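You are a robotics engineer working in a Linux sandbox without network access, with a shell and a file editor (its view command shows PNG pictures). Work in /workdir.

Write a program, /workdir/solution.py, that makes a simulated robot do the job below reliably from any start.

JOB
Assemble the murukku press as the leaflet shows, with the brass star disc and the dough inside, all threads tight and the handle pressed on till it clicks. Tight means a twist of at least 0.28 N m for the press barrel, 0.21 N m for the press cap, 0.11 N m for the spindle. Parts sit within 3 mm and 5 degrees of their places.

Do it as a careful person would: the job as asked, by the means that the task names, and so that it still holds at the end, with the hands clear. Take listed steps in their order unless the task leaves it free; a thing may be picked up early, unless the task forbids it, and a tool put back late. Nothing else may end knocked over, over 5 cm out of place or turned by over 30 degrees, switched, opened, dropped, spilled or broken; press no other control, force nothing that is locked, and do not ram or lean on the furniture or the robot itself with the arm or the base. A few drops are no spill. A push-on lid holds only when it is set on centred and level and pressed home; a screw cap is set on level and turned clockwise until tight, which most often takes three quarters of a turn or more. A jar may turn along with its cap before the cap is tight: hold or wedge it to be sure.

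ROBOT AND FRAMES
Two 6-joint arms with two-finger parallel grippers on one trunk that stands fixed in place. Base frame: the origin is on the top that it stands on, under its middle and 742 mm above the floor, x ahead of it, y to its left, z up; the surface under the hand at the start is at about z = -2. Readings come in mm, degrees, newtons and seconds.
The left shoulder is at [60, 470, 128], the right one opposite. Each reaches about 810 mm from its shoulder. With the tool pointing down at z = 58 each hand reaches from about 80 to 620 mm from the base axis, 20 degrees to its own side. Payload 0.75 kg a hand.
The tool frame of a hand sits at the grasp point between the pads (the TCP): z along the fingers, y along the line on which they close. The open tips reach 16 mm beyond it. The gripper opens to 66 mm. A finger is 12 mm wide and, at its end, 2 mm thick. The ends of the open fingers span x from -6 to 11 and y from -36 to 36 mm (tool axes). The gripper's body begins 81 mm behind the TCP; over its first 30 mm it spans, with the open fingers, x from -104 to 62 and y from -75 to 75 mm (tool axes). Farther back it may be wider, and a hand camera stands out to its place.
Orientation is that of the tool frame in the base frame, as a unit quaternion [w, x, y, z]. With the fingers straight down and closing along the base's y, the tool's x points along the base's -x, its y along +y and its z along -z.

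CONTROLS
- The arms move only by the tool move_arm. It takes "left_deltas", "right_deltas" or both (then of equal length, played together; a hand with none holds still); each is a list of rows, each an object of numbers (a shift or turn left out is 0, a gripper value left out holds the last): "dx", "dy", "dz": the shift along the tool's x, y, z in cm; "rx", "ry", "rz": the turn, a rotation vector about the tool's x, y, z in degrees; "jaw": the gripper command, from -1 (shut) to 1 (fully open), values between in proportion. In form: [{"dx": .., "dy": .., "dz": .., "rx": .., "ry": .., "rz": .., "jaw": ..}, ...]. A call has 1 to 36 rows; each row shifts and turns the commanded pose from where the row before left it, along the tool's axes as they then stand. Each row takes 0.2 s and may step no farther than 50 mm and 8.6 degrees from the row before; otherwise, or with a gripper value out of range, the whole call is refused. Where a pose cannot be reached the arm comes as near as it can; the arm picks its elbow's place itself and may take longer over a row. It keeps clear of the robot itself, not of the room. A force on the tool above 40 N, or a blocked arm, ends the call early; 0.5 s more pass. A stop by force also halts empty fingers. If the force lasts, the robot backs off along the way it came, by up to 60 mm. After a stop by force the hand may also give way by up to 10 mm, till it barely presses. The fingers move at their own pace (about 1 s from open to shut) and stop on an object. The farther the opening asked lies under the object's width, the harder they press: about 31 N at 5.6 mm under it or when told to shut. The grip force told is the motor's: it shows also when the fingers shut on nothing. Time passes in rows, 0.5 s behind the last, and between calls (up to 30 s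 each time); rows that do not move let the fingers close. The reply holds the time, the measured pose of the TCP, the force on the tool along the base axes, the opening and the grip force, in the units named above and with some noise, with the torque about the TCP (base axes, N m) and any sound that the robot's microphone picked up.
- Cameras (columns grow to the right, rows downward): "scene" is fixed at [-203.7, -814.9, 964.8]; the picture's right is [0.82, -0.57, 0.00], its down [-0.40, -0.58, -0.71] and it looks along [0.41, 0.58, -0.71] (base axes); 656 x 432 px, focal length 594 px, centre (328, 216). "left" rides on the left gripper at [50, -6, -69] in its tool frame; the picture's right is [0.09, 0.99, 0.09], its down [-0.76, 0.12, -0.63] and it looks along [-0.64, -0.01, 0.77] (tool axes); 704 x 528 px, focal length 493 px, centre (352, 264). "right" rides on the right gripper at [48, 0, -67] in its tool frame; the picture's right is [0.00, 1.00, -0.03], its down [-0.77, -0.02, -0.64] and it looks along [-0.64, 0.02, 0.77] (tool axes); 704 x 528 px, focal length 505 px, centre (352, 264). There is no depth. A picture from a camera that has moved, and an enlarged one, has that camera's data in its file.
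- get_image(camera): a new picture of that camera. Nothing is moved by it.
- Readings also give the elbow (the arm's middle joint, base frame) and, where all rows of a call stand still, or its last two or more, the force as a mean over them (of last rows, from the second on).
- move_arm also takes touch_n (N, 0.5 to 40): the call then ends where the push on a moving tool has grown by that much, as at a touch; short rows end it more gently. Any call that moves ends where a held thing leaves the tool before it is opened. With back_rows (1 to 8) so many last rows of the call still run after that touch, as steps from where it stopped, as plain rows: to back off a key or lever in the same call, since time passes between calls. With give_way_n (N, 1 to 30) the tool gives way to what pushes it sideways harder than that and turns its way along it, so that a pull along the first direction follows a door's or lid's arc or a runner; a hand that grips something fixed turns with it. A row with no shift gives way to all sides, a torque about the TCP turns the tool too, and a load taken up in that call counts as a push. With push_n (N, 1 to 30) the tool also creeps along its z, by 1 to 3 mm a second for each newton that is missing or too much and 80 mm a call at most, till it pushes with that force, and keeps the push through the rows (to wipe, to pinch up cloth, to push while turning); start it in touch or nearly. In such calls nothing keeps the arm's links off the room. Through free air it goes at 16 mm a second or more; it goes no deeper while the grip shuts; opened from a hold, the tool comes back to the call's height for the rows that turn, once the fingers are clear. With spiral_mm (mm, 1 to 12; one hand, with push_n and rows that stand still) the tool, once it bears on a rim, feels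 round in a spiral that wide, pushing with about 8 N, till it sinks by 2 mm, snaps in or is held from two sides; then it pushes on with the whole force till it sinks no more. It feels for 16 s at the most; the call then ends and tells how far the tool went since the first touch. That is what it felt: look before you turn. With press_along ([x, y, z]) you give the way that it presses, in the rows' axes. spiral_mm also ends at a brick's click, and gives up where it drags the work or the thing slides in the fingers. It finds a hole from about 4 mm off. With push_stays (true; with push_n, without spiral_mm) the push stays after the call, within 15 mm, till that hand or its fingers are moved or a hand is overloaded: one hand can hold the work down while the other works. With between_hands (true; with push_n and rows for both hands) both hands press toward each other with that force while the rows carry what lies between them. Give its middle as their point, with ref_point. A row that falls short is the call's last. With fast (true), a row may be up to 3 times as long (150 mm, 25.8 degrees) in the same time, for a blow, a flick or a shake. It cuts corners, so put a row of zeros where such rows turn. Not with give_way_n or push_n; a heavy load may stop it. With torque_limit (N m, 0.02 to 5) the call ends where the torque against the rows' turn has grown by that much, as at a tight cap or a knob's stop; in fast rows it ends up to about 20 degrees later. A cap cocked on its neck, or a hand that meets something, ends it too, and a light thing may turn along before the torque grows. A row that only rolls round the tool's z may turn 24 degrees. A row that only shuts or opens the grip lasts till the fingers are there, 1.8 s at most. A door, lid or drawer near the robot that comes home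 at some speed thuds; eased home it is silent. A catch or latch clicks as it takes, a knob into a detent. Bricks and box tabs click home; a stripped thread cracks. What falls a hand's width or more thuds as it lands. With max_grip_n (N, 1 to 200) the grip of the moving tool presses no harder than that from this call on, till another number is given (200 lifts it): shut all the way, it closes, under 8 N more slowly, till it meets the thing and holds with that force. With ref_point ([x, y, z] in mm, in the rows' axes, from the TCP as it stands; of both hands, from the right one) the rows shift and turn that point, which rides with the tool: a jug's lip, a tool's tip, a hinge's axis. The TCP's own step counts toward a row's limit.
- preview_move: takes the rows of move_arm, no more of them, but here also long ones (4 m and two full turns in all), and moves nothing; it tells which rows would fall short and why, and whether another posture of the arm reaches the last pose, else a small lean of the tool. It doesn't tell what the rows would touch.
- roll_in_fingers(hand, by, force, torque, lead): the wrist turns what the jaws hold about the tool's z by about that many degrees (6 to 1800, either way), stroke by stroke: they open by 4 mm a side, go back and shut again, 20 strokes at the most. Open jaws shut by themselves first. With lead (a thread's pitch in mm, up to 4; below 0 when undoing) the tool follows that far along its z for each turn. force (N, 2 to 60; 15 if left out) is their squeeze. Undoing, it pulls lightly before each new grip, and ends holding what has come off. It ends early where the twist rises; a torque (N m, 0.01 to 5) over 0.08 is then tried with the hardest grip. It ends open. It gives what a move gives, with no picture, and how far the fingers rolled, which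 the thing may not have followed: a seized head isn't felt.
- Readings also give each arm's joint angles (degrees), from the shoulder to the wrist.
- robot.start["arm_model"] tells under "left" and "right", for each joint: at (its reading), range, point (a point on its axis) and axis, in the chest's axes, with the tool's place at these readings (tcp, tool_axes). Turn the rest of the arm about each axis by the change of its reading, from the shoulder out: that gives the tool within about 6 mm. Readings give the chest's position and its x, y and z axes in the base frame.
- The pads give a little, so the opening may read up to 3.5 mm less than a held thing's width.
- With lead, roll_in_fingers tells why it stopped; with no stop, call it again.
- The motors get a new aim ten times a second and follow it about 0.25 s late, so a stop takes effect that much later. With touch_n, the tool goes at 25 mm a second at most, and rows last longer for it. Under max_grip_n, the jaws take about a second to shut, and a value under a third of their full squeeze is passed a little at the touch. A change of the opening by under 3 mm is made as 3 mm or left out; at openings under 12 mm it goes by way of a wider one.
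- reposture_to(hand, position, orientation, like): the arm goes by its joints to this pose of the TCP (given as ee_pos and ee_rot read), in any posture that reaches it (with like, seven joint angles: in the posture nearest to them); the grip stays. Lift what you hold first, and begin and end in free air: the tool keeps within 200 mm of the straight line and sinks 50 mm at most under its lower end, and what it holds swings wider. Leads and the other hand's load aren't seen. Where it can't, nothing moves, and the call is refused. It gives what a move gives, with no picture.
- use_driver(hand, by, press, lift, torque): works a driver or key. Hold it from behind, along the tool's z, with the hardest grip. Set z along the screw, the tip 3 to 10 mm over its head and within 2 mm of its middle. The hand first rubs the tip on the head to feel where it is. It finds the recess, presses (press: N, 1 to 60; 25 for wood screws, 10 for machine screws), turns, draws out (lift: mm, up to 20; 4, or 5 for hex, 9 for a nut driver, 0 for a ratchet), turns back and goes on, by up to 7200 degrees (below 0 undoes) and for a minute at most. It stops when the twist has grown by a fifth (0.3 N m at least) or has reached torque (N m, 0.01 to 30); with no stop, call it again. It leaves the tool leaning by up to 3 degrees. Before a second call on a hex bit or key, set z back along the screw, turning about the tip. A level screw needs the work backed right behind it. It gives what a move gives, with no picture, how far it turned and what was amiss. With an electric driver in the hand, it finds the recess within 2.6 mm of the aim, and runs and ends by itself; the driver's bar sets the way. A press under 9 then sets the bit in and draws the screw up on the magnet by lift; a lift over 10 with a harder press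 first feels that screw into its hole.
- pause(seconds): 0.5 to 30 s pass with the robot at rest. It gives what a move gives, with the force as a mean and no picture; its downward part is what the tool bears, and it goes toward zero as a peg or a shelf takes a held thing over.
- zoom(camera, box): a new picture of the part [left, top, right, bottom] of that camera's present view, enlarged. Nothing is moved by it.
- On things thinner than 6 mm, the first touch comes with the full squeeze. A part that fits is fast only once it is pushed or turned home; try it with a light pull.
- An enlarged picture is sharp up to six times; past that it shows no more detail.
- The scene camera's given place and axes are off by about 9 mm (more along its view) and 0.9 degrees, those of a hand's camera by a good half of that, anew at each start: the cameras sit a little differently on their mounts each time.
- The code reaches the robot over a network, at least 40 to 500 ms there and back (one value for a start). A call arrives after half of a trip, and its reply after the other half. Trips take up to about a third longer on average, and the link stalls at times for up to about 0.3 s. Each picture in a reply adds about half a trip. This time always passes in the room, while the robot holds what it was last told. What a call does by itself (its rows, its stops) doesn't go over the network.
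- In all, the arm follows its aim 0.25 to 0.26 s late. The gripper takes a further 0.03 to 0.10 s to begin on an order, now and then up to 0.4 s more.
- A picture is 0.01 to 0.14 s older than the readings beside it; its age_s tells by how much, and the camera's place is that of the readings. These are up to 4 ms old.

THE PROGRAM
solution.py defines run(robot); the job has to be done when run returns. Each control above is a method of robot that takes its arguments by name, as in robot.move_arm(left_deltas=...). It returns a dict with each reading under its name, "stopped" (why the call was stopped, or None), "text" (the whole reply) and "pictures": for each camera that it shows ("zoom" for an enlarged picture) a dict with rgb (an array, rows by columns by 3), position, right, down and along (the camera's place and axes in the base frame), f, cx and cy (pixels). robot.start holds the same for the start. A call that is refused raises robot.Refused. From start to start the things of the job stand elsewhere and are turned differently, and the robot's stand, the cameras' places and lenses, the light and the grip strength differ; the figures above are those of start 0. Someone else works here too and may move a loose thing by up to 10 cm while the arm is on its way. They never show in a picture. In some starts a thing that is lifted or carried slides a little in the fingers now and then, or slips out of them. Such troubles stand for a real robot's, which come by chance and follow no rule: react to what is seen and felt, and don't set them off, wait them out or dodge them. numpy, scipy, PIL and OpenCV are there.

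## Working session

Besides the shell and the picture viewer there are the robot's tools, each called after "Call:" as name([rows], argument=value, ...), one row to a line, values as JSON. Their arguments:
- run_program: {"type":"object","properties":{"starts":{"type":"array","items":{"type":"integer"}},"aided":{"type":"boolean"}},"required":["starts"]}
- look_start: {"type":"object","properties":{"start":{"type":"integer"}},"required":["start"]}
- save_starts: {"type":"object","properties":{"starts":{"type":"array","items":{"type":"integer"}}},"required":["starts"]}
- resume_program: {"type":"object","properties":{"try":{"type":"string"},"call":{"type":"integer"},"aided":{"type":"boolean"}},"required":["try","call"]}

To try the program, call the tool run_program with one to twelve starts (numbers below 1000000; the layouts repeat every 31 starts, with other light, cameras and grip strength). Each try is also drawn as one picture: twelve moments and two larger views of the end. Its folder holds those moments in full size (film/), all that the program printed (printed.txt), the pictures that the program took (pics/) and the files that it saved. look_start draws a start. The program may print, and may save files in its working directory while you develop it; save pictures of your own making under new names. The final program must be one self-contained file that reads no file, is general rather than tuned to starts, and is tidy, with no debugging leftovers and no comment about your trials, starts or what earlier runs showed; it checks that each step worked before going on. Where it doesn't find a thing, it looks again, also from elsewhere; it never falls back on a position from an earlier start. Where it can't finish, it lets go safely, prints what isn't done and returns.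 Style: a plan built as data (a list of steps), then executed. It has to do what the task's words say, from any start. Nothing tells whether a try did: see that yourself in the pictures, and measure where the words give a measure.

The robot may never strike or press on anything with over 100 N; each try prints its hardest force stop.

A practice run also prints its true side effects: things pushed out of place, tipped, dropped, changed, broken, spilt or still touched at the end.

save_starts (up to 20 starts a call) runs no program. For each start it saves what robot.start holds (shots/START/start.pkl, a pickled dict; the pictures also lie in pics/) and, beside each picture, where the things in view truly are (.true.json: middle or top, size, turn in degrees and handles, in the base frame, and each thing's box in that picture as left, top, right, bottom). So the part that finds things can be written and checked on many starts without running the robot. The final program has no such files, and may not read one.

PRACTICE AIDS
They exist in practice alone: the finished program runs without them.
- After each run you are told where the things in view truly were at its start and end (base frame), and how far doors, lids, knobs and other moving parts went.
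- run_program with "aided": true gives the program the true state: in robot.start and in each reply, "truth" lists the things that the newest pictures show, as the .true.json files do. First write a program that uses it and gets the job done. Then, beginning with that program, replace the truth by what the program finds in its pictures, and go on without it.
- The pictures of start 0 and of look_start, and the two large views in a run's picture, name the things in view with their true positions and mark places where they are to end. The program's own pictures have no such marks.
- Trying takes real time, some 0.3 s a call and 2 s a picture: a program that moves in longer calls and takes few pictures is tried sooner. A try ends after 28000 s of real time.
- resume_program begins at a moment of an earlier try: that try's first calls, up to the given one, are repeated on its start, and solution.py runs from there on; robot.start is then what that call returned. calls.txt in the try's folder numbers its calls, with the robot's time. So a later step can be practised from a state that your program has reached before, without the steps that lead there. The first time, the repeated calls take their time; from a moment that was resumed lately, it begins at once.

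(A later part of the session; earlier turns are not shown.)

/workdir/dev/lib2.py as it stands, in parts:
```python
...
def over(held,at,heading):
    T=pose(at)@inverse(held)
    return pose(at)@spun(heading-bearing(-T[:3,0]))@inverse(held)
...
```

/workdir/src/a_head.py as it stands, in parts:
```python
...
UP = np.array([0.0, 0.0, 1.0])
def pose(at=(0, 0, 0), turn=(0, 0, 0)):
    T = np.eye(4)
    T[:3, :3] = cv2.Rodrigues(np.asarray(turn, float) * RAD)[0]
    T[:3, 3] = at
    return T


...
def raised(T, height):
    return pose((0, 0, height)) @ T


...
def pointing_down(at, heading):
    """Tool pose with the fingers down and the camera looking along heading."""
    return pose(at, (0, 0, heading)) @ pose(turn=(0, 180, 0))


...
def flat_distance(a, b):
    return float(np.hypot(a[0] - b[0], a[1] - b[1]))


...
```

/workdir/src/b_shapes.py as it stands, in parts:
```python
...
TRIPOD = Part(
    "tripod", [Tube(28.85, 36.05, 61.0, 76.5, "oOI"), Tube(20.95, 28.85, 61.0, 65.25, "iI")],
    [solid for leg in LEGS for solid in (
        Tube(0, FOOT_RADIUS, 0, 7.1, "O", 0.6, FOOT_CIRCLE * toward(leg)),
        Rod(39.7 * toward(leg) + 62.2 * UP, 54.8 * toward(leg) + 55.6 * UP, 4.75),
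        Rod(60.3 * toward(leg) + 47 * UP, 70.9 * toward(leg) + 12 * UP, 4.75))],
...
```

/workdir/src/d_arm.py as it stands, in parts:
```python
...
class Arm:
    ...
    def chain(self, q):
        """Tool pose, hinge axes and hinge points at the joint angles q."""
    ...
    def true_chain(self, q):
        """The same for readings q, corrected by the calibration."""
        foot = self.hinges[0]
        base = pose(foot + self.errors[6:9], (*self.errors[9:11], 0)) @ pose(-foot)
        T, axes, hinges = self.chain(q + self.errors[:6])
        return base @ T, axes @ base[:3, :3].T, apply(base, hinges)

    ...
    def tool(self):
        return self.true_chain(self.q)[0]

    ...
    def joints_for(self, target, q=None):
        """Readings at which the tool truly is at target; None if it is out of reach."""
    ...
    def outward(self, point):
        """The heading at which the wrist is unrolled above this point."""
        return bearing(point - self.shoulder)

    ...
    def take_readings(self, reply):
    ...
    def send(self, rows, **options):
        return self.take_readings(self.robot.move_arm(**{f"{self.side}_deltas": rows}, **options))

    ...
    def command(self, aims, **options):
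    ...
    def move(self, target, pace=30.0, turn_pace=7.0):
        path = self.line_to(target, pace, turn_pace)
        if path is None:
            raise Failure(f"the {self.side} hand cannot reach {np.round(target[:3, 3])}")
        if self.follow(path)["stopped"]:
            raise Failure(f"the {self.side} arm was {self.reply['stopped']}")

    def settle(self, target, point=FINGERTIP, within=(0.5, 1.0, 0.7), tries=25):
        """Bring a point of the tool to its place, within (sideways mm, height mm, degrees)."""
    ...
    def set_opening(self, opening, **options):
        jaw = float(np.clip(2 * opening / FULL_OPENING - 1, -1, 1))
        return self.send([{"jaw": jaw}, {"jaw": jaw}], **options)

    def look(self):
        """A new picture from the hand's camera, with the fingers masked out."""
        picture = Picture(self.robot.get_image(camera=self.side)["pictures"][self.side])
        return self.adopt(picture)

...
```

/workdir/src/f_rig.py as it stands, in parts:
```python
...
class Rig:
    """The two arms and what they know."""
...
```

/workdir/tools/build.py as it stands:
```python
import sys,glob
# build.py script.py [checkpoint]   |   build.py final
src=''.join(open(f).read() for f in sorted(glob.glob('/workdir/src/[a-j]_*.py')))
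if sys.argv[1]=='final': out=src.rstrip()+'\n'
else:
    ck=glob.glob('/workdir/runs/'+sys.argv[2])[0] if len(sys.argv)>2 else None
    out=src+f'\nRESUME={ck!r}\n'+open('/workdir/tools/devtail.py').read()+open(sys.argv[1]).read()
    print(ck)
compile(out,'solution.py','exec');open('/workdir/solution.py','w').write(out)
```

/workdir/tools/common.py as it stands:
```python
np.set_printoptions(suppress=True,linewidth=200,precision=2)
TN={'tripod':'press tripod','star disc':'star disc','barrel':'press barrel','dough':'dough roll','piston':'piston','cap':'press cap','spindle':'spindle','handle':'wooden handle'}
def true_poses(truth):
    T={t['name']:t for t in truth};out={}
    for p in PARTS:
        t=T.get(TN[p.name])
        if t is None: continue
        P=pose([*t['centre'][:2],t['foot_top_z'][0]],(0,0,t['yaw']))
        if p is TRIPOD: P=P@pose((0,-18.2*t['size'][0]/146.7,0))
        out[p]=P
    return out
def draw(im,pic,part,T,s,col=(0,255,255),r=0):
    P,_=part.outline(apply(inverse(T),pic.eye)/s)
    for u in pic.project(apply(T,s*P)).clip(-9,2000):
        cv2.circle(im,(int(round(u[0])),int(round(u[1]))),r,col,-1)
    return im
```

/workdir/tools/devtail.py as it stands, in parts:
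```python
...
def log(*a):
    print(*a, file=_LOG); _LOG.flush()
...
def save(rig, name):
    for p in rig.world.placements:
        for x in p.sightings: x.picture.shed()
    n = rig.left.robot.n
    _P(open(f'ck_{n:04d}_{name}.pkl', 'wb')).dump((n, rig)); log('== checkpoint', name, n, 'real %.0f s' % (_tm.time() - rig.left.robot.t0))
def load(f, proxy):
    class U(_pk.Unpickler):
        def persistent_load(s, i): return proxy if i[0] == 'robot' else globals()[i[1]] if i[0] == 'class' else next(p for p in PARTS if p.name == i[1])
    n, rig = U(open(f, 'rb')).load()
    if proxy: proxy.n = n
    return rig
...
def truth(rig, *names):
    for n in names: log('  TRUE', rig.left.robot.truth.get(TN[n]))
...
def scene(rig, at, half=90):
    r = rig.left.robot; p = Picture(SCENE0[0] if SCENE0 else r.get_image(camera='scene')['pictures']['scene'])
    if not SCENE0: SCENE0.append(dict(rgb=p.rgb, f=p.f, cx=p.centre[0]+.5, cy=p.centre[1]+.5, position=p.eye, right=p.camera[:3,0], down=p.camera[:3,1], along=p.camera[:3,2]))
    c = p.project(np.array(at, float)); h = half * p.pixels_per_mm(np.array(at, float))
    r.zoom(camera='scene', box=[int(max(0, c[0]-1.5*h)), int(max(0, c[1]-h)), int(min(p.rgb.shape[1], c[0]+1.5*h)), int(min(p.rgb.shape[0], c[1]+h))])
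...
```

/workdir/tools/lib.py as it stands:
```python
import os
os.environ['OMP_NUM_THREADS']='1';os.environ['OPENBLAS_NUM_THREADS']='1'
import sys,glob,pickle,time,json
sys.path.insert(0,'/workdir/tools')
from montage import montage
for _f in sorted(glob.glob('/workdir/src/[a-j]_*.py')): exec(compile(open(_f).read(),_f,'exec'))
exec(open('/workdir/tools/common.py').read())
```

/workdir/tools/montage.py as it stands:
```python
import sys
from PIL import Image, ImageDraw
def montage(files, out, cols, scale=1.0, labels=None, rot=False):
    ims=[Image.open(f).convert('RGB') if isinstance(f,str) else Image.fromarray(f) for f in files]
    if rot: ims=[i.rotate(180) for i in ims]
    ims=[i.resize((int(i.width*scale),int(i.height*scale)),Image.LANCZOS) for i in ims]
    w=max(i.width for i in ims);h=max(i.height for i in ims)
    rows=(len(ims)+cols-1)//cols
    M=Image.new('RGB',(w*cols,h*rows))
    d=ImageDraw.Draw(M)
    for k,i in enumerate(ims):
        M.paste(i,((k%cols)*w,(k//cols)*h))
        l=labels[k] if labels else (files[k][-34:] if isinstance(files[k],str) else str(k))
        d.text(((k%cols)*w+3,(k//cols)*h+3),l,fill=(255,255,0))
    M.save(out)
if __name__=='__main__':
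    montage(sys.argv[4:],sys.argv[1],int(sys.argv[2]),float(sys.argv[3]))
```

Call:
resume_program(try="008_start2", call=58, aided=true)

```text
start 2: the program ran to its end; ended at 193 s after 48 calls; force stops 0; side effects: press barrel is still touched; picture: runs/009_start2/film.png
truly, at the start (base frame, mm): press tripod middle [351.0, -43.0, 29.0], turned -161.0 degrees; star disc middle [242.0, 211.0, 5.0], turned 101.0 degrees; dough roll middle [367.0, 288.0, 24.0], turned 29.0 degrees; piston middle [285.0, -291.0, 7.0], turned 103.0 degrees; press barrel middle [366.0, 183.0, 37.0], turned -47.0 degrees; press cap middle [419.0, -227.0, 9.0], turned 124.0 degrees; spindle middle [458.0, -344.0, 44.0], turned -40.0 degrees; wooden handle middle [320.0, -383.0, 4.0], turned -164.0 degrees; disc tray middle [315.0, 259.0, -2.0], turned -93.0 degrees; noodle disc middle [243.0, 313.0, 5.0], turned -93.0 degrees; murukku press leaflet middle [604.0, 23.0, 124.0], turned -84.0 degrees; spindle tray middle [373.0, -309.0, 8.0], turned -76.0 degrees
truly, at the end (base frame, mm): press tripod middle [196.0, -55.0, 29.0], turned -161.0 degrees; star disc middle [189.0, -38.0, 58.0], turned 86.0 degrees; piston middle [285.0, -291.0, 7.0], turned 103.0 degrees; press barrel middle [246.0, -23.0, 126.0], turned -33.0 degrees; press cap middle [419.0, -227.0, 9.0], turned 124.0 degrees; spindle middle [458.0, -344.0, 44.0], turned -40.0 degrees; wooden handle middle [320.0, -383.0, 4.0], turned -164.0 degrees; spindle tray middle [373.0, -309.0, 8.0], turned -76.0 degrees; napkin middle [359.0, -570.0, 14.0], its own corners [[359.0, -552.0, -8.0], [357.0, -671.0, 0.0], [395.0, -684.0, -8.0], [426.0, -448.0, -8.0]], 30% lying open; disc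 tray middle [315.0, 259.0, -2.0], turned -93.0 degrees; murukku press leaflet middle [604.0, 23.0, 124.0], turned -84.0 degrees
```

```bash
cd /workdir && grep -v "^   #.*get_image" runs/009_start2/log.txt | cut -c1-200 | sed 's/ M\[[^]]*\]//'; head -3 runs/009_start2/calls.txt; tail -1 runs/009_start2/calls.txt; ls runs/009_start2/pics | grep png; python tools/montage.py tmp/m.png 3 0.75 runs/009_start2/ov_*.png $(ls runs/009_start2/pics/*left.png | sed -n '7,8p')
```

```text
   #59 t130 move_a {'left_deltas': 2} p[228.2, 332.2, 210.7] F[8.2, -7.3, 3.3] o66.1 g0.1  
   #60 t132 move_a {'left_deltas': 8} p[226.9, 234.9, 84.6] F[-6.9, 10.7, 0.0] o66.1 g0.1  
  seen star disc:0.98/1.0 | cost 112.2 s 0.983 table -8.0 new [] slack [-0.1   0.02 -0.02  0.    0.01 -0.  ] 0.3s
   #62 t134 move_a {'left_deltas': 2} p[227.2, 234.6, 84.0] F[-7.3, 9.9, -0.1] o66.1 g0.0  
   #63 t136 move_a {'left_deltas': 8} p[240.5, 209.8, 38.5] F[-6.6, 10.6, 2.0] o66.1 g0.0  
   #64 t137 move_a {'left_deltas': 2} p[240.5, 209.6, 39.1] F[9.9, -11.1, -4.1] o66.1 g0.1  
   #65 t138 move_a {'left_deltas': 2} p[238.4, 212.5, 39.2] F[2.4, -4.5, -4.8] o66.1 g0.1  
   #66 t139 move_a {'left_deltas': 2} p[240.2, 211.7, 39.2] F[3.0, -3.6, -1.2] o66.1 g0.1  
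  settled True 3 calls, miss [ 0.14  0.44 -0.3   0.07  0.04  0.2 ] sag [ 0.06  0.23 -0.19 -0.03  0.22  0.04]
  seen star disc:0.99/1.0 | cost 113.0 s 0.983 table -7.9 new [] slack [ 0.03  0.02 -0.04  0.   -0.    0.  ] 0.3s
   #68 t141 move_a {'left_deltas': 5} p[241.4, 210.9, 24.7] F[2.2, -1.3, 6.5] o66.1 g0.0  
   #69 t142 move_a {'left_deltas': 2} p[241.2, 210.7, 22.7] F[3.0, -0.7, 7.2] o66.1 g0.0  
   #70 t143 move_a {'left_deltas': 2} p[240.2, 211.5, 22.3] F[2.0, -3.3, 5.7] o66.1 g0.1  
  settled True 2 calls, miss [-0.21  0.06  0.17  0.05  0.03 -0.28] sag [ 0.    0.12 -0.24 -0.03  0.14  0.14]
   #71 t145 move_a {'left_deltas': 2} p[240.7, 212.2, 21.6] F[1.8, -5.2, 8.3] o52.8 g29.8  
   #72 t147 move_a {'left_deltas': 7} p[239.3, 213.7, 63.7] F[-0.8, 1.1, -11.0] o52.8 g30.0  
held guess [ 1.97 -0.59 15.79] [ 0. -0. -1.] fit (array([ 1.1 , -0.08, 15.73]), array([ -0.07,   0.45, -57.29]), 0.9545454545454546, 0.88)
  TRUE {'name': 'star disc', 'centre': [242.0, 213.0, 47.0], 'size': [54.0, 54.0, 3.0], 'yaw': 101.0, 'tilt': 0, 'foot_top_z': [45.0, 49.0]}
   #74 t149 move_a {'left_deltas': 5} p[237.5, 213.7, 133.3] F[-1.0, -0.2, -10.6] o52.8 g29.7  
   #75 t152 move_a {'left_deltas': 12} p[201.6, -76.8, 129.1] F[-7.7, 30.4, -7.8] o52.8 g30.4  
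  seen piston:0.90/1.0 | cost 117.1 s 0.983 table -7.9 new [] slack [-0.04  0.11  0.02  0.01  0.    0.  ] 0.5s
target [193.57 -35.41  -8.13]
   #77 t154 move_a {'left_deltas': 5} p[235.8, -23.9, 104.5] F[9.7, -27.1, 2.5] o52.8 g29.9  
  seen piston:0.91/0.7 | cost 122.1 s 0.983 table -7.9 new [] slack [ 0.05  0.15 -0.14  0.04 -0.    0.02] 0.5s
target [193.59 -35.4   -8.1 ]
   #79 t157 move_a {'left_deltas': 7} p[188.4, -33.1, 105.0] F[7.7, -24.2, 1.6] o52.8 g29.9  
   #80 t159 move_a {'left_deltas': 5} p[187.1, -33.9, 95.1] F[2.1, -8.6, 5.4] o52.8 g29.9  
   #81 t160 move_a {'left_deltas': 2} p[187.4, -34.2, 90.3] F[-2.7, 8.2, 1.7] o52.8 g29.9  
   #82 t161 move_a {'left_deltas': 2} p[189.1, -34.0, 88.8] F[-2.9, 10.4, 1.3] o52.8 g30.2  
   #83 t162 move_a {'left_deltas': 2} p[188.1, -34.3, 88.6] F[-4.8, 16.9, -4.5] o52.8 g30.3  
  settled True 3 calls, miss [ 0.09  0.06  0.42 -0.1  -0.17 -0.01] sag [ 0.11  0.74 -0.01 -0.44 -0.03  0.07]
  TRUE {'name': 'star disc', 'centre': [189.0, -38.0, 70.0], 'size': [54.0, 54.0, 3.0], 'yaw': 86.0, 'tilt': 1, 'foot_top_z': [69.0, 72.0]}
   #85 t164 move_a {'left_deltas': 2} p[187.1, -34.3, 88.9] F[-1.4, 3.9, -0.6] o65.8 g0.0  
   #86 t166 move_a {'left_deltas': 7} p[183.2, -18.8, 125.8] F[6.3, -23.8, 1.9] o65.8 g0.0  
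  TRUE {'name': 'star disc', 'centre': [189.0, -38.0, 58.0], 'size': [54.0, 54.0, 3.0], 'yaw': 86.0, 'tilt': 0, 'foot_top_z': [56.0, 59.0]}
  TRUE {'name': 'press tripod', 'centre': [196.0, -55.0, 29.0], 'size': [145.0, 128.0, 76.0], 'yaw': -161.0, 'tilt': 0, 'foot_top_z': [-9.0, 67.0]}
== checkpoint disc 87 real 42 s
   #88 t168 move_a {'left_deltas': 5} p[182.7, -17.8, 188.2] F[-5.9, 22.1, -8.8] o65.8 g0.1  
   #89 t169 move_a {'left_deltas': 2} p[182.7, -17.8, 188.6] F[-5.2, 23.2, -9.7] o65.8 g0.0  
   #90 t172 move_a {'left_deltas': 12} p[362.9, 205.4, 159.1] F[7.0, -6.7, -2.0] o65.8 g0.1  
  seen barrel:0.96/0.9 | cost 123.3 s 0.983 table -7.9 new [] slack [-0.1  -0.05 -0.12  0.    0.01 -0.  ] 0.5s
   #92 t173 move_a {'left_deltas': 2} p[363.1, 205.6, 159.1] F[8.1, -7.8, -1.2] o65.8 g0.0  
   #93 t176 move_a {'left_deltas': 8} p[365.0, 182.3, 114.8] F[1.3, -1.2, 6.6] o65.8 g0.1  
   #94 t177 move_a {'left_deltas': 2} p[362.3, 183.2, 112.1] F[-5.5, 6.0, -0.4] o65.8 g0.1  
   #95 t178 move_a {'left_deltas': 2} p[362.9, 183.0, 112.1] F[-7.3, 6.6, -0.7] o65.8 g0.1  
   #96 t179 move_a {'left_deltas': 2} p[363.9, 181.1, 112.5] F[0.6, -0.3, 0.8] o65.8 g0.0  
   #97 t180 move_a {'left_deltas': 2} p[363.5, 181.5, 112.5] F[0.1, -0.5, -2.3] o65.8 g0.1  
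  settled True 4 calls, miss [ 0.04 -0.48 -0.14 -0.05  0.14 -0.16] sag [-0.16  0.35  0.15  0.38  0.05 -0.27]
  seen barrel:0.99/0.9 | cost 128.3 s 0.984 table -8.1 new [] slack [-0.36 -0.13 -0.15 -0.    0.02 -0.01] 0.2s
   #99 t183 move_a {'left_deltas': 8} p[365.6, 181.4, 80.0] F[3.7, -1.4, 6.8] o65.8 g0.0  
   #100 t184 move_a {'left_deltas': 2} p[364.4, 181.8, 75.8] F[3.1, -1.0, 6.1] o65.8 g0.0  
  settled True 1 calls, miss [ 0.52 -0.41  0.27  0.08 -0.11 -0.13] sag [-0.13  0.2  -0.01  0.16 -0.06 -0.26]
   #101 t185 move_a {'left_deltas': 2} p[364.2, 181.6, 75.2] F[1.1, 0.5, 4.9] o54.8 g30.8  
   #102 t188 move_a {'left_deltas': 7} p[362.9, 181.1, 111.3] F[-1.4, 0.2, -12.5] o54.8 g30.1  
held guess [ 2.82 -0.27 77.44] [ 0. -0. -1.] fit (array([ 2.93, -0.17, 77.44]), array([  0.22,   0.05, -57.3 ]), 1.0, 0.6510067114093959)
  TRUE {'name': 'press barrel', 'centre': [365.0, 183.0, 73.0], 'size': [55.0, 55.0, 84.0], 'yaw': -47.0, 'tilt': 1, 'foot_top_z': [31.0, 116.0]}
   #104 t190 move_a {'left_deltas': 5} p[361.8, 182.0, 167.6] F[-0.7, 0.3, -12.1] o54.8 g30.8  
   #105 t192 move_a {'left_deltas': 11} p[244.5, -21.1, 165.8] F[-10.6, 27.1, -12.2] o54.8 g29.6  
  seen piston:0.88/1.0 cap:0.89/0.8 handle:0.86/1.0 | cost 136.3 s 0.983 table -8.0 new [] slack [ 0.   -0.12  0.13 -0.05 -0.02  0.01] 0.7s
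target [193.65 -35.53  -8.15]
== checkpoint barrelheld 106 real 65 s
1 2.2 s move_arm
2 2.4 s get_image
3 8.8 s move_arm
106 192.5 s get_image
081_left.png
088_left.png
095_left.png
098_left.png
100_left.png
107_left.png
111_left.png
115_left.png
123_left.png
129_left.png
132_left.png
```

View /workdir/tmp/m.png

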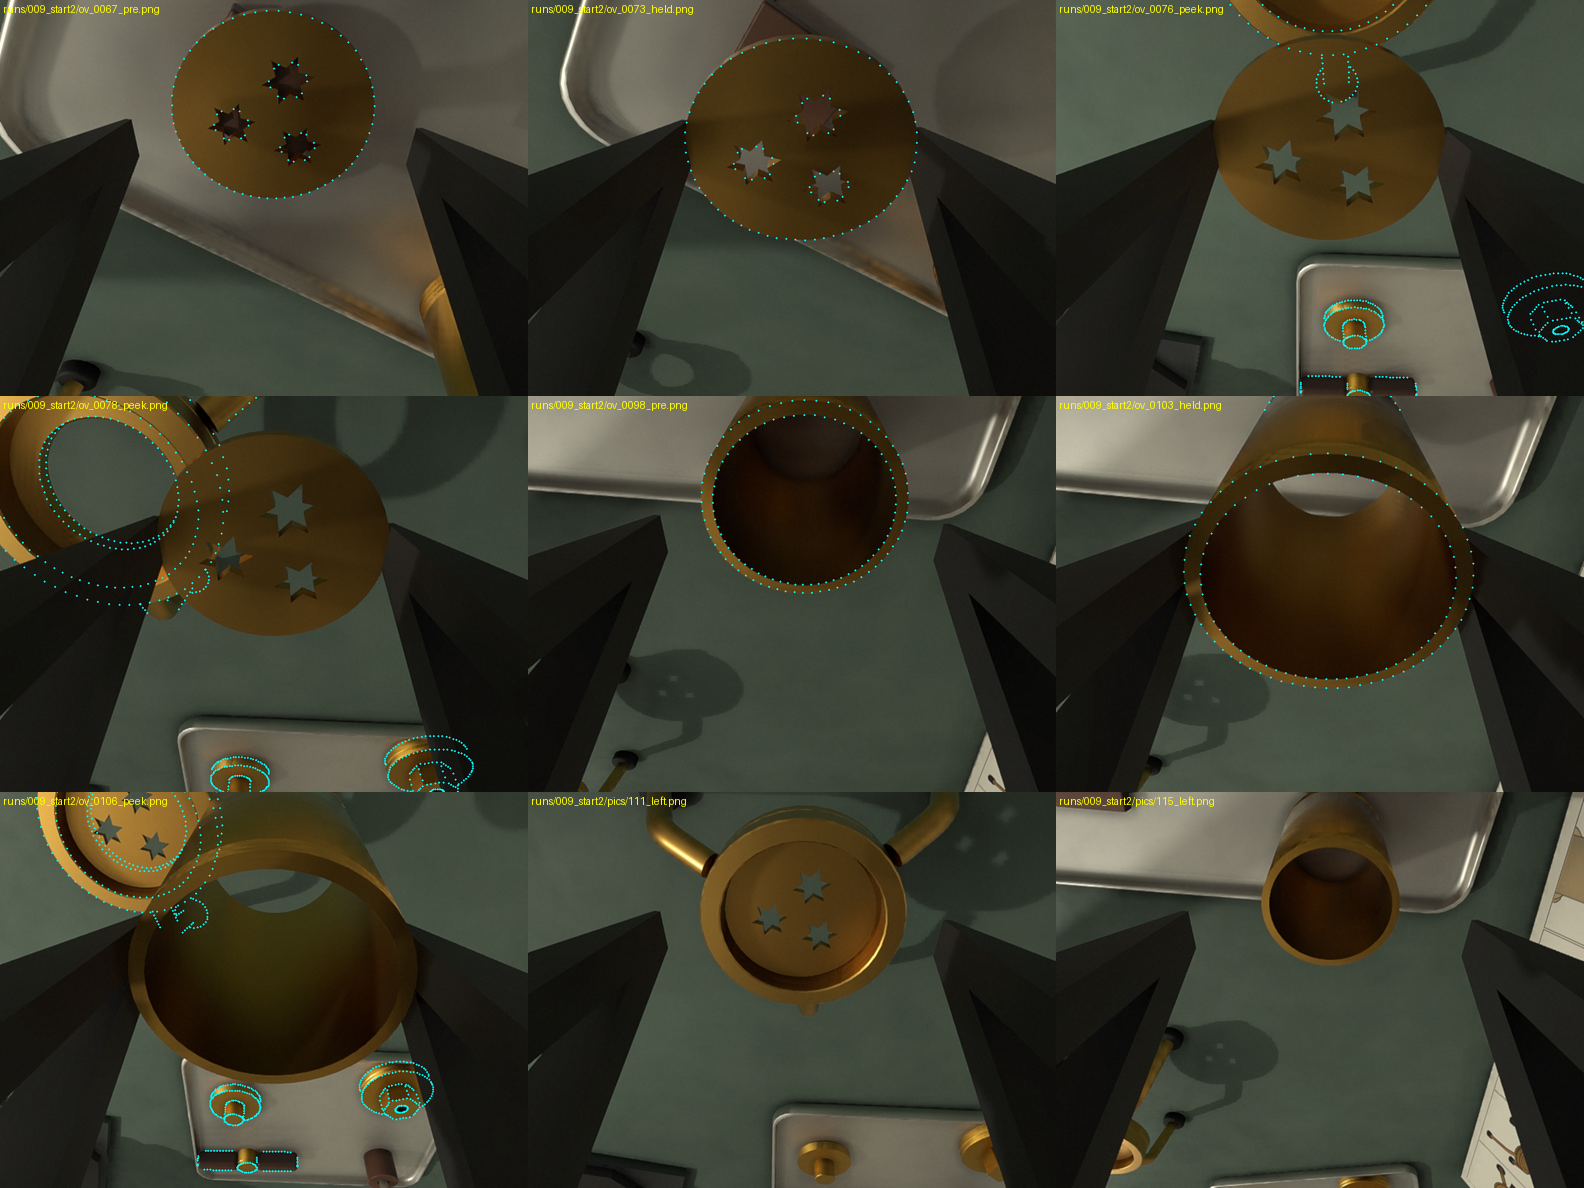

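```bash
cd /workdir && cat dev/lib2.py - > dev/s3.py <<'E'
def script(rig):
    W=rig.world;s=W.scale;arm=rig.left;held=rig.held
    tri=W.current[TRIPOD];h=arm.outward(tri.at)+150
    T=over(held,tri.at+(76.5*s+3)*UP,h)
    arm.move(raised(T,12),10);arm.move(raised(T,2),5);arm.settle(T,held[:3,3],(0.4,1.5,0.6));scene(rig,tri.at+100*UP);truth(rig,'barrel')
    arm.move(raised(T,-14),3);log('z',(arm.tool@held)[:3,3]-tri.at);scene(rig,tri.at+100*UP);truth(rig,'barrel','tripod')
    save(rig,'set')
    for i in range(10):
        arm.send([{'rz':6}]*5+[{}],push_n=6,ref_point=held[:3,3].tolist());log('z',(arm.tool@held)[:3,3]-tri.at,arm.q)
        if i%2: scene(rig,tri.at+100*UP);truth(rig,'barrel','tripod')
    save(rig,'turned')
E
python tools/build.py dev/s3.py '009*/ck_0106*'
```

```text
/workdir/runs/009_start2/ck_0106_barrelheld.pkl
```

Call:
resume_program(try="009_start2", call=106, aided=true)

```text
start 2: the program ran to its end; ended at 224 s after 23 calls; force stops 0; side effects: press barrel is still touched; picture: runs/010_start2/film.png
truly, at the start (base frame, mm): press tripod middle [351.0, -43.0, 29.0], turned -161.0 degrees; star disc middle [242.0, 211.0, 5.0], turned 101.0 degrees; dough roll middle [367.0, 288.0, 24.0], turned 29.0 degrees; piston middle [285.0, -291.0, 7.0], turned 103.0 degrees; press barrel middle [366.0, 183.0, 37.0], turned -47.0 degrees; press cap middle [419.0, -227.0, 9.0], turned 124.0 degrees; spindle middle [458.0, -344.0, 44.0], turned -40.0 degrees; wooden handle middle [320.0, -383.0, 4.0], turned -164.0 degrees; disc tray middle [315.0, 259.0, -2.0], turned -93.0 degrees; noodle disc middle [243.0, 313.0, 5.0], turned -93.0 degrees; murukku press leaflet middle [604.0, 23.0, 124.0], turned -84.0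 degrees; spindle tray middle [373.0, -309.0, 8.0], turned -76.0 degrees
truly, at the end (base frame, mm): press tripod middle [196.0, -55.0, 29.0], turned -162.0 degrees; star disc middle [190.0, -37.0, 58.0], turned 85.0 degrees; piston middle [285.0, -291.0, 7.0], turned 103.0 degrees; press barrel middle [191.0, -38.0, 105.0], turned 173.0 degrees; press cap middle [419.0, -227.0, 9.0], turned 124.0 degrees; spindle middle [458.0, -344.0, 44.0], turned -40.0 degrees; wooden handle middle [320.0, -383.0, 4.0], turned -164.0 degrees; spindle tray middle [373.0, -309.0, 8.0], turned -76.0 degrees; napkin middle [359.0, -570.0, 14.0], its own corners [[359.0, -552.0, -8.0], [357.0, -671.0, 0.0], [395.0, -684.0, -8.0], [426.0, -448.0, -8.0]], 30% lying open; disc tray middle [315.0, 259.0, -2.0], turned -93.0 degrees; murukku press leaflet middle [604.0, 23.0, 124.0], turned -84.0 degrees
```

```bash
cd /workdir && grep -v "^   #.*get_image" runs/010_start2/log.txt | sed "s/'ref_point[^}]*//" | cut -c1-260 ; python tools/montage.py tmp/m.png 3 0.75 runs/010_start2/pics/*zoom.png
```

```text
   #107 t198 move_a {'left_deltas': 24} p[188.4, -31.5, 156.4] F[8.5, -31.5, 3.4] M[0.31, 0.06, -0.06] o54.8 g29.5  
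   #108 t199 move_a {'left_deltas': 3} p[187.8, -30.2, 151.8] F[7.8, -29.6, 3.5] M[0.37, 0.07, 0.0] o54.8 g30.2  
   #109 t200 move_a {'left_deltas': 2} p[188.0, -30.1, 151.5] F[2.7, -13.5, -2.6] M[-0.21, -0.06, 0.04] o54.8 g29.3  
   #110 t201 move_a {'left_deltas': 2} p[188.3, -30.0, 151.6] F[5.5, -22.7, 2.1] M[0.19, 0.05, 0.05] o54.8 g30.0  
  settled True 2 calls, miss [-0.27  0.08  0.52  0.13 -0.09  0.16] sag [ 0.15  1.67  0.17 -0.25 -0.18  0.33]
   #112 zoom {'camera': 'scene', 'box': [158, 139, 318, 246]} 
  TRUE {'name': 'press barrel', 'centre': [189.0, -38.0, 112.0], 'size': [55.0, 55.0, 84.0], 'yaw': 118.0, 'tilt': 0, 'foot_top_z': [70.0, 154.0]}
   #113 t204 move_a {'left_deltas': 7} p[188.8, -29.7, 146.7] F[6.6, -24.8, 7.7] M[0.61, 0.28, -0.01] o54.8 g30.2  
z [ 0.35 -0.81 73.92]
   #114 zoom {'camera': 'scene', 'box': [158, 139, 318, 246]} 
  TRUE {'name': 'press barrel', 'centre': [190.0, -38.0, 107.0], 'size': [55.0, 55.0, 84.0], 'yaw': 117.0, 'tilt': 0, 'foot_top_z': [65.0, 149.0]}
  TRUE {'name': 'press tripod', 'centre': [195.0, -55.0, 29.0], 'size': [145.0, 128.0, 76.0], 'yaw': -161.0, 'tilt': 0, 'foot_top_z': [-9.0, 67.0]}
== checkpoint set 114 real 14 s
   #115 t206 move_a {'left_deltas': 6, 'push_n': 6, } p[190.1, -30.5, 145.8] F[5.2, -20.7, 13.3] M[0.91, 0.39, 0.02] o54.8 g29.8  
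z [ 0.15 -2.17 73.03] [ 73.62  32.55  58.24   4.71  87.69 116.08]
   #116 t208 move_a {'left_deltas': 6, 'push_n': 6, } p[190.7, -31.9, 145.4] F[5.4, -20.0, 15.9] M[1.0, 0.35, 0.03] o54.8 g29.7  
z [ 0.37 -2.9  72.65] [73.68 32.53 58.35  4.49 87.13 86.11]
   #117 zoom {'camera': 'scene', 'box': [158, 139, 318, 246]} 
  TRUE {'name': 'press barrel', 'centre': [190.0, -38.0, 107.0], 'size': [55.0, 55.0, 84.0], 'yaw': 57.0, 'tilt': 0, 'foot_top_z': [65.0, 149.0]}
  TRUE {'name': 'press tripod', 'centre': [195.0, -55.0, 29.0], 'size': [145.0, 128.0, 76.0], 'yaw': -161.0, 'tilt': 0, 'foot_top_z': [-9.0, 67.0]}
   #118 t210 move_a {'left_deltas': 6, 'push_n': 6, } p[190.7, -33.3, 145.0] F[4.6, -17.5, 17.8] M[1.03, -0.04, 0.03] o55.1 g29.7  
z [ 0.86 -3.48 72.27] [73.83 32.32 58.79  4.21 86.28 56.15]
   #119 t212 move_a {'left_deltas': 6, 'push_n': 6, } p[190.3, -34.6, 144.6] F[4.2, -15.7, 19.5] M[0.66, 0.04, 0.01] o54.8 g30.0  
z [ 1.06 -3.78 71.82] [73.89 32.42 58.69  4.27 86.06 26.19]
   #120 zoom {'camera': 'scene', 'box': [158, 139, 318, 246]} 
  TRUE {'name': 'press barrel', 'centre': [190.0, -38.0, 106.0], 'size': [55.0, 55.0, 84.0], 'yaw': -4.0, 'tilt': 0, 'foot_top_z': [64.0, 148.0]}
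  TRUE {'name': 'press tripod', 'centre': [195.0, -55.0, 29.0], 'size': [145.0, 128.0, 76.0], 'yaw': -161.0, 'tilt': 0, 'foot_top_z': [-9.0, 67.0]}
   #121 t214 move_a {'left_deltas': 6, 'push_n': 6, } p[188.7, -35.4, 143.8] F[2.8, -10.2, 20.6] M[0.57, 0.2, 0.05] o54.8 g29.1  
z [ 0.48 -4.2  70.96] [74.   32.32 59.03  4.49 85.59 -3.72]
   #122 t216 move_a {'left_deltas': 6, 'push_n': 6, } p[187.1, -35.9, 142.9] F[4.5, -11.6, 20.8] M[0.65, 0.42, 0.03] o54.8 g30.4  
z [ 0.21 -4.42 70.  ] [ 74.17  32.41  59.06   4.54  85.57 -33.3 ]
   #123 zoom {'camera': 'scene', 'box': [158, 139, 318, 246]} 
  TRUE {'name': 'press barrel', 'centre': [190.0, -38.0, 106.0], 'size': [55.0, 55.0, 84.0], 'yaw': -64.0, 'tilt': 0, 'foot_top_z': [64.0, 148.0]}
  TRUE {'name': 'press tripod', 'centre': [195.0, -55.0, 29.0], 'size': [145.0, 128.0, 76.0], 'yaw': -161.0, 'tilt': 0, 'foot_top_z': [-9.0, 67.0]}
   #124 t218 move_a {'left_deltas': 6, 'push_n': 6, } p[185.4, -34.8, 142.0] F[-5.4, 20.3, -2.8] M[-0.19, 0.1, 0.13] o54.8 g29.9  
z [ 0.02 -3.87 69.2 ] [ 74.37  32.22  59.55   4.4   85.43 -63.31]
   #125 t220 move_a {'left_deltas': 6, 'push_n': 6, } p[184.4, -33.5, 141.2] F[3.6, -15.6, 19.6] M[1.08, 0.02, 0.04] o54.8 g30.0  
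z [-0.16 -3.73 68.51] [ 74.43  31.85  60.31   4.41  85.05 -93.38]
   #126 zoom {'camera': 'scene', 'box': [158, 139, 318, 246]} 
  TRUE {'name': 'press barrel', 'centre': [190.0, -38.0, 106.0], 'size': [55.0, 55.0, 84.0], 'yaw': -125.0, 'tilt': 0, 'foot_top_z': [64.0, 148.0]}
  TRUE {'name': 'press tripod', 'centre': [195.0, -55.0, 29.0], 'size': [145.0, 128.0, 76.0], 'yaw': -161.0, 'tilt': 0, 'foot_top_z': [-9.0, 67.0]}
   #127 t222 move_a {'left_deltas': 6, 'push_n': 6, } p[184.7, -31.7, 140.8] F[3.0, -12.9, 18.4] M[0.95, -0.05, 0.06] o54.8 g30.7  
z [ 0.38 -3.19 68.17] [  74.41   31.56   60.88    4.26   84.9  -123.41]
   #128 t224 move_a {'left_deltas': 6, 'push_n': 6, } p[186.9, -30.4, 140.0] F[-2.7, 12.0, 3.3] M[-0.33, -0.08, 0.14] o54.5 g29.4  
z [ 2.13 -3.16 67.53] [  74.19   31.35   61.39    4.11   84.56 -153.49]
   #129 zoom {'camera': 'scene', 'box': [158, 139, 318, 246]} 
  TRUE {'name': 'press barrel', 'centre': [191.0, -38.0, 105.0], 'size': [55.0, 55.0, 84.0], 'yaw': 173.0, 'tilt': 0, 'foot_top_z': [63.0, 147.0]}
  TRUE {'name': 'press tripod', 'centre': [196.0, -55.0, 29.0], 'size': [145.0, 128.0, 76.0], 'yaw': -162.0, 'tilt': 0, 'foot_top_z': [-9.0, 67.0]}
== checkpoint turned 129 real 44 s
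```

View /workdir/tmp/m.png

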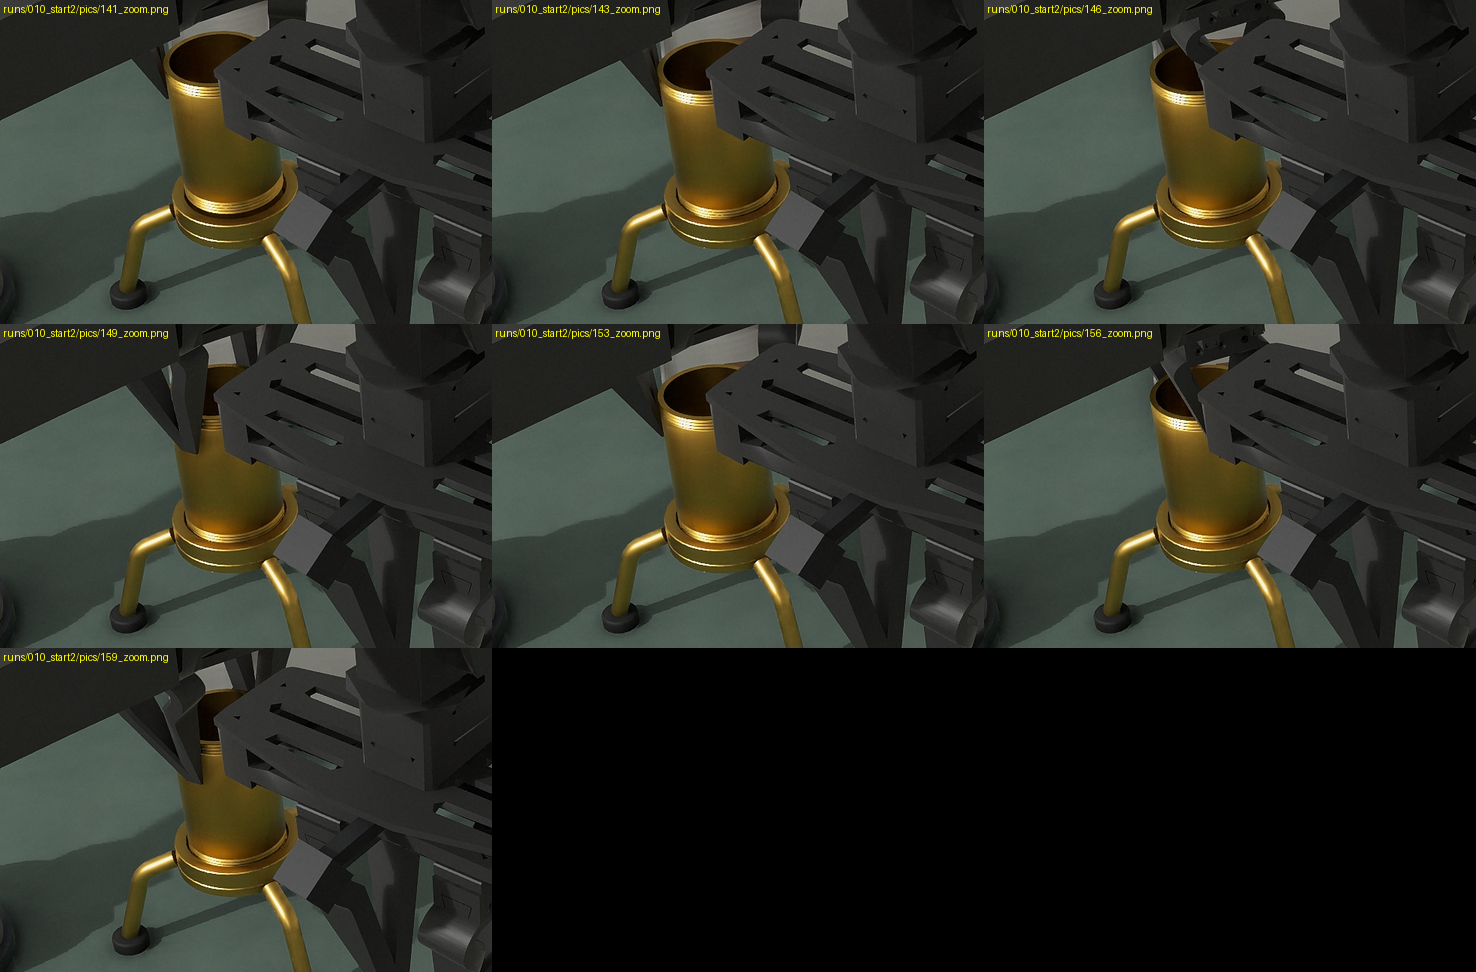

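```bash
cd /workdir && cat > tools/stiff.py <<'E'
exec(open('/workdir/tools/lib.py').read())
import matplotlib; matplotlib.use('Agg'); import matplotlib.pyplot as plt
E
python tools/stiff.py; cat > tools/plot.py <<'E'
import numpy as np,cv2
def scatter(series,w=500,h=330,title='',line=False):
    im=np.full((h,w,3),255,np.uint8);X=np.concatenate([s[0] for s in series]);Y=np.concatenate([s[1] for s in series])
    x0,x1,y0,y1=X.min(),X.max()+1e-9,Y.min(),Y.max()+1e-9
    px=lambda x,y:(int(45+(x-x0)/(x1-x0)*(w-60)),int(h-25-(y-y0)/(y1-y0)*(h-45)))
    def ticks(a,b):
        st=10**np.floor(np.log10((b-a)/4));st*=5 if (b-a)/st>20 else 2 if (b-a)/st>9 else 1
        return np.arange(np.ceil(a/st),np.floor(b/st)+1)*st
    for t in ticks(x0,x1): cv2.line(im,px(t,y0),px(t,y1),(220,220,220));cv2.putText(im,'%g'%round(t,5),(px(t,y0)[0]-10,h-8),0,.35,(0,0,0))
    for t in ticks(y0,y1): cv2.line(im,px(x0,t),px(x1,t),(220,220,220));cv2.putText(im,'%g'%round(t,5),(2,px(x0,t)[1]+3),0,.35,(0,0,0))
    C=[(220,0,0),(0,0,220),(0,150,0),(200,130,0),(150,0,150),(0,150,150),(0,0,0),(120,120,120)]
    for k,s in enumerate(series):
        P=[px(x,y) for x,y in zip(*s[:2])]
        for p in P: cv2.circle(im,p,2,C[k%8],-1)
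        if line and P: cv2.polylines(im,[np.array(P)],False,C[k%8])
    cv2.putText(im,title,(50,13),0,.45,(0,0,0));return im
E
cat > tools/stiff.py <<'E'
exec(open('/workdir/tools/lib.py').read())
from plot import scatter
class FR:
    def __init__(s,st): s.start=st
rig=Rig(FR(pickle.load(open('/workdir/shots/2/start.pkl','rb'))));A=dict(left=rig.left,right=rig.right)
def loadm(runs):
    M=[json.loads(l) for r in runs for f in glob.glob(f'/workdir/runs/{r}*/moves.jsonl') for l in open(f)]
    for m in M:
        a=A[m['side']];T,ax,hi=a.chain(np.array(m['q']))
        m['tau']=(np.cross(ax,(T[:3,3]-hi)/1000)@m['F'])+ax@m['M'];m['e']=np.array(m['q'])-m['aims'][-1];m['reach']=flat_distance(T[:3,3],a.shoulder)
    return M
if __name__=='__main__':
    M=loadm(sys.argv[1:])
    montage([scatter([(np.array([m['e'][j] for m in M if m['side']==h]),np.array([m['tau'][j] for m in M if m['side']==h])) for h in A],title=f'joint {j}: tau vs q-aim') for j in range(6)],'tmp/m.png',3)
E
python tools/stiff.py 008 009
```

```text
Traceback (most recent call last):
  File "/workdir/tools/stiff.py", line 2, in <module>
    import matplotlib; matplotlib.use('Agg'); import matplotlib.pyplot as plt
    ^^^^^^^^^^^^^^^^^
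ModuleNotFoundError: No module named 'matplotlib'
```

View /workdir/tmp/m.png

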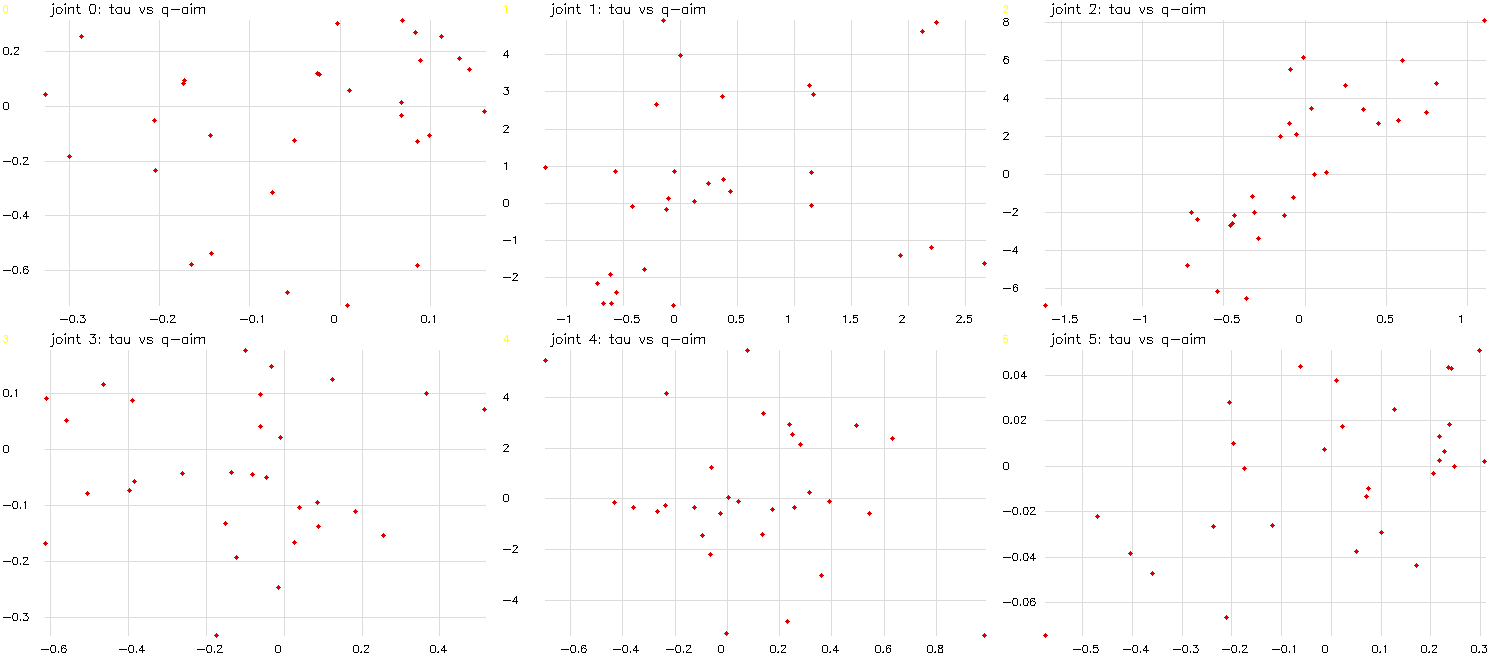

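```bash
cd /workdir && cat >> dev/lib2.py <<'E'
def twist(arm,centre,angle,lead,pace=8,**opt):
    T0=arm.true_chain(arm.aim)[0];n=int(abs(angle)/pace)+1;aims=[arm.aim]
    for f in np.arange(1,n+1)/n:
        aims.append(arm.joints_for(T0@pose(centre)@pose((0,0,lead*angle*f/360),(0,0,angle*f))@pose(-np.array(centre)),aims[-1]))
    r=arm.command(aims[1:],**opt);log('   defl',arm.q-aims[-1],'q6 %.2f'%arm.q[5]);return r
def resync(arm):
    T=arm.chain(arm.q-arm.sag)[0];arm.aim=arm.q-arm.sag
    arm.take_readings(arm.robot.reposture_to(hand=arm.side,position=T[:3,3].tolist(),orientation=np.roll(Rotation.from_matrix(T[:3,:3]).as_quat(),1).tolist()))
E
cat dev/lib2.py - > dev/s3.py <<'E'
def script(rig):
    W=rig.world;s=W.scale;arm=rig.left;held=rig.held
    tri=W.current[TRIPOD];h=arm.outward(tri.at)
    for i in range(2):
        twist(arm,held[:3,3],90,2);log('z',(arm.tool@held)[:3,3]-tri.at)
    arm.look();truth(rig,'barrel','tripod')
    arm.sag=np.array([0.15,1.2,0.17,-0.25,-0.18,0.1]);arm.command([arm.q-arm.sag]*2)
    arm.set_opening(66)
    G=pointing_down(tri.at+(155*s-22)*UP,h)@pose((0,0,-16))
    arm.move(G,5);arm.settle(G);arm.look();truth(rig,'barrel','tripod');save(rig,'started')
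    for i in range(3):
        r=arm.take_readings(arm.robot.roll_in_fingers(hand='left',by=1200,force=20,torque=0.36,lead=2));log(r['text'][:400]);arm.look();truth(rig,'barrel','tripod');log(arm.q)
        if 'twist' in r['text'] or r['stopped']: break
    save(rig,'rolled')
    resync(arm);arm.settle(G);arm.set_opening(0)
    for i in range(12): twist(arm,(0,0,0),1.0,0)
    arm.look();truth(rig,'barrel','tripod')
E
python tools/build.py dev/s3.py '010*/ck_0114*'
```

```text
/workdir/runs/010_start2/ck_0114_set.pkl
```

Call:
resume_program(try="010_start2", call=114, aided=true)

```text
start 2: the program ran to its end; ended at 279 s after 43 calls; force stops 0; side effects: press barrel is still touched; press barrel was turned back after it was tightened; picture: runs/011_start2/film.png
truly, at the start (base frame, mm): press tripod middle [351.0, -43.0, 29.0], turned -161.0 degrees; star disc middle [242.0, 211.0, 5.0], turned 101.0 degrees; dough roll middle [367.0, 288.0, 24.0], turned 29.0 degrees; piston middle [285.0, -291.0, 7.0], turned 103.0 degrees; press barrel middle [366.0, 183.0, 37.0], turned -47.0 degrees; press cap middle [419.0, -227.0, 9.0], turned 124.0 degrees; spindle middle [458.0, -344.0, 44.0], turned -40.0 degrees; wooden handle middle [320.0, -383.0, 4.0], turned -164.0 degrees; disc tray middle [315.0, 259.0, -2.0], turned -93.0 degrees; noodle disc middle [243.0, 313.0, 5.0], turned -93.0 degrees; murukku press leaflet middle [604.0, 23.0, 124.0], turned -84.0 degrees; spindle tray middle [373.0, -309.0, 8.0], turned -76.0 degrees
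truly, at the end (base frame, mm): press tripod middle [172.0, -37.0, 29.0], turned 82.0 degrees; star disc middle [191.0, -39.0, 58.0], turned -32.0 degrees; piston middle [285.0, -291.0, 7.0], turned 103.0 degrees; press barrel middle [190.0, -40.0, 106.0], turned -135.0 degrees; press cap middle [419.0, -227.0, 9.0], turned 124.0 degrees; spindle middle [458.0, -344.0, 44.0], turned -40.0 degrees; wooden handle middle [320.0, -383.0, 4.0], turned -164.0 degrees; spindle tray middle [373.0, -309.0, 8.0], turned -76.0 degrees; napkin middle [359.0, -570.0, 14.0], its own corners [[359.0, -552.0, -8.0], [357.0, -671.0, 0.0], [395.0, -684.0, -8.0], [426.0, -448.0, -8.0]], 30% lying open; disc tray middle [315.0, 259.0, -2.0], turned -93.0 degrees; murukku press leaflet middle [604.0, 23.0, 124.0], turned -84.0 degrees
```

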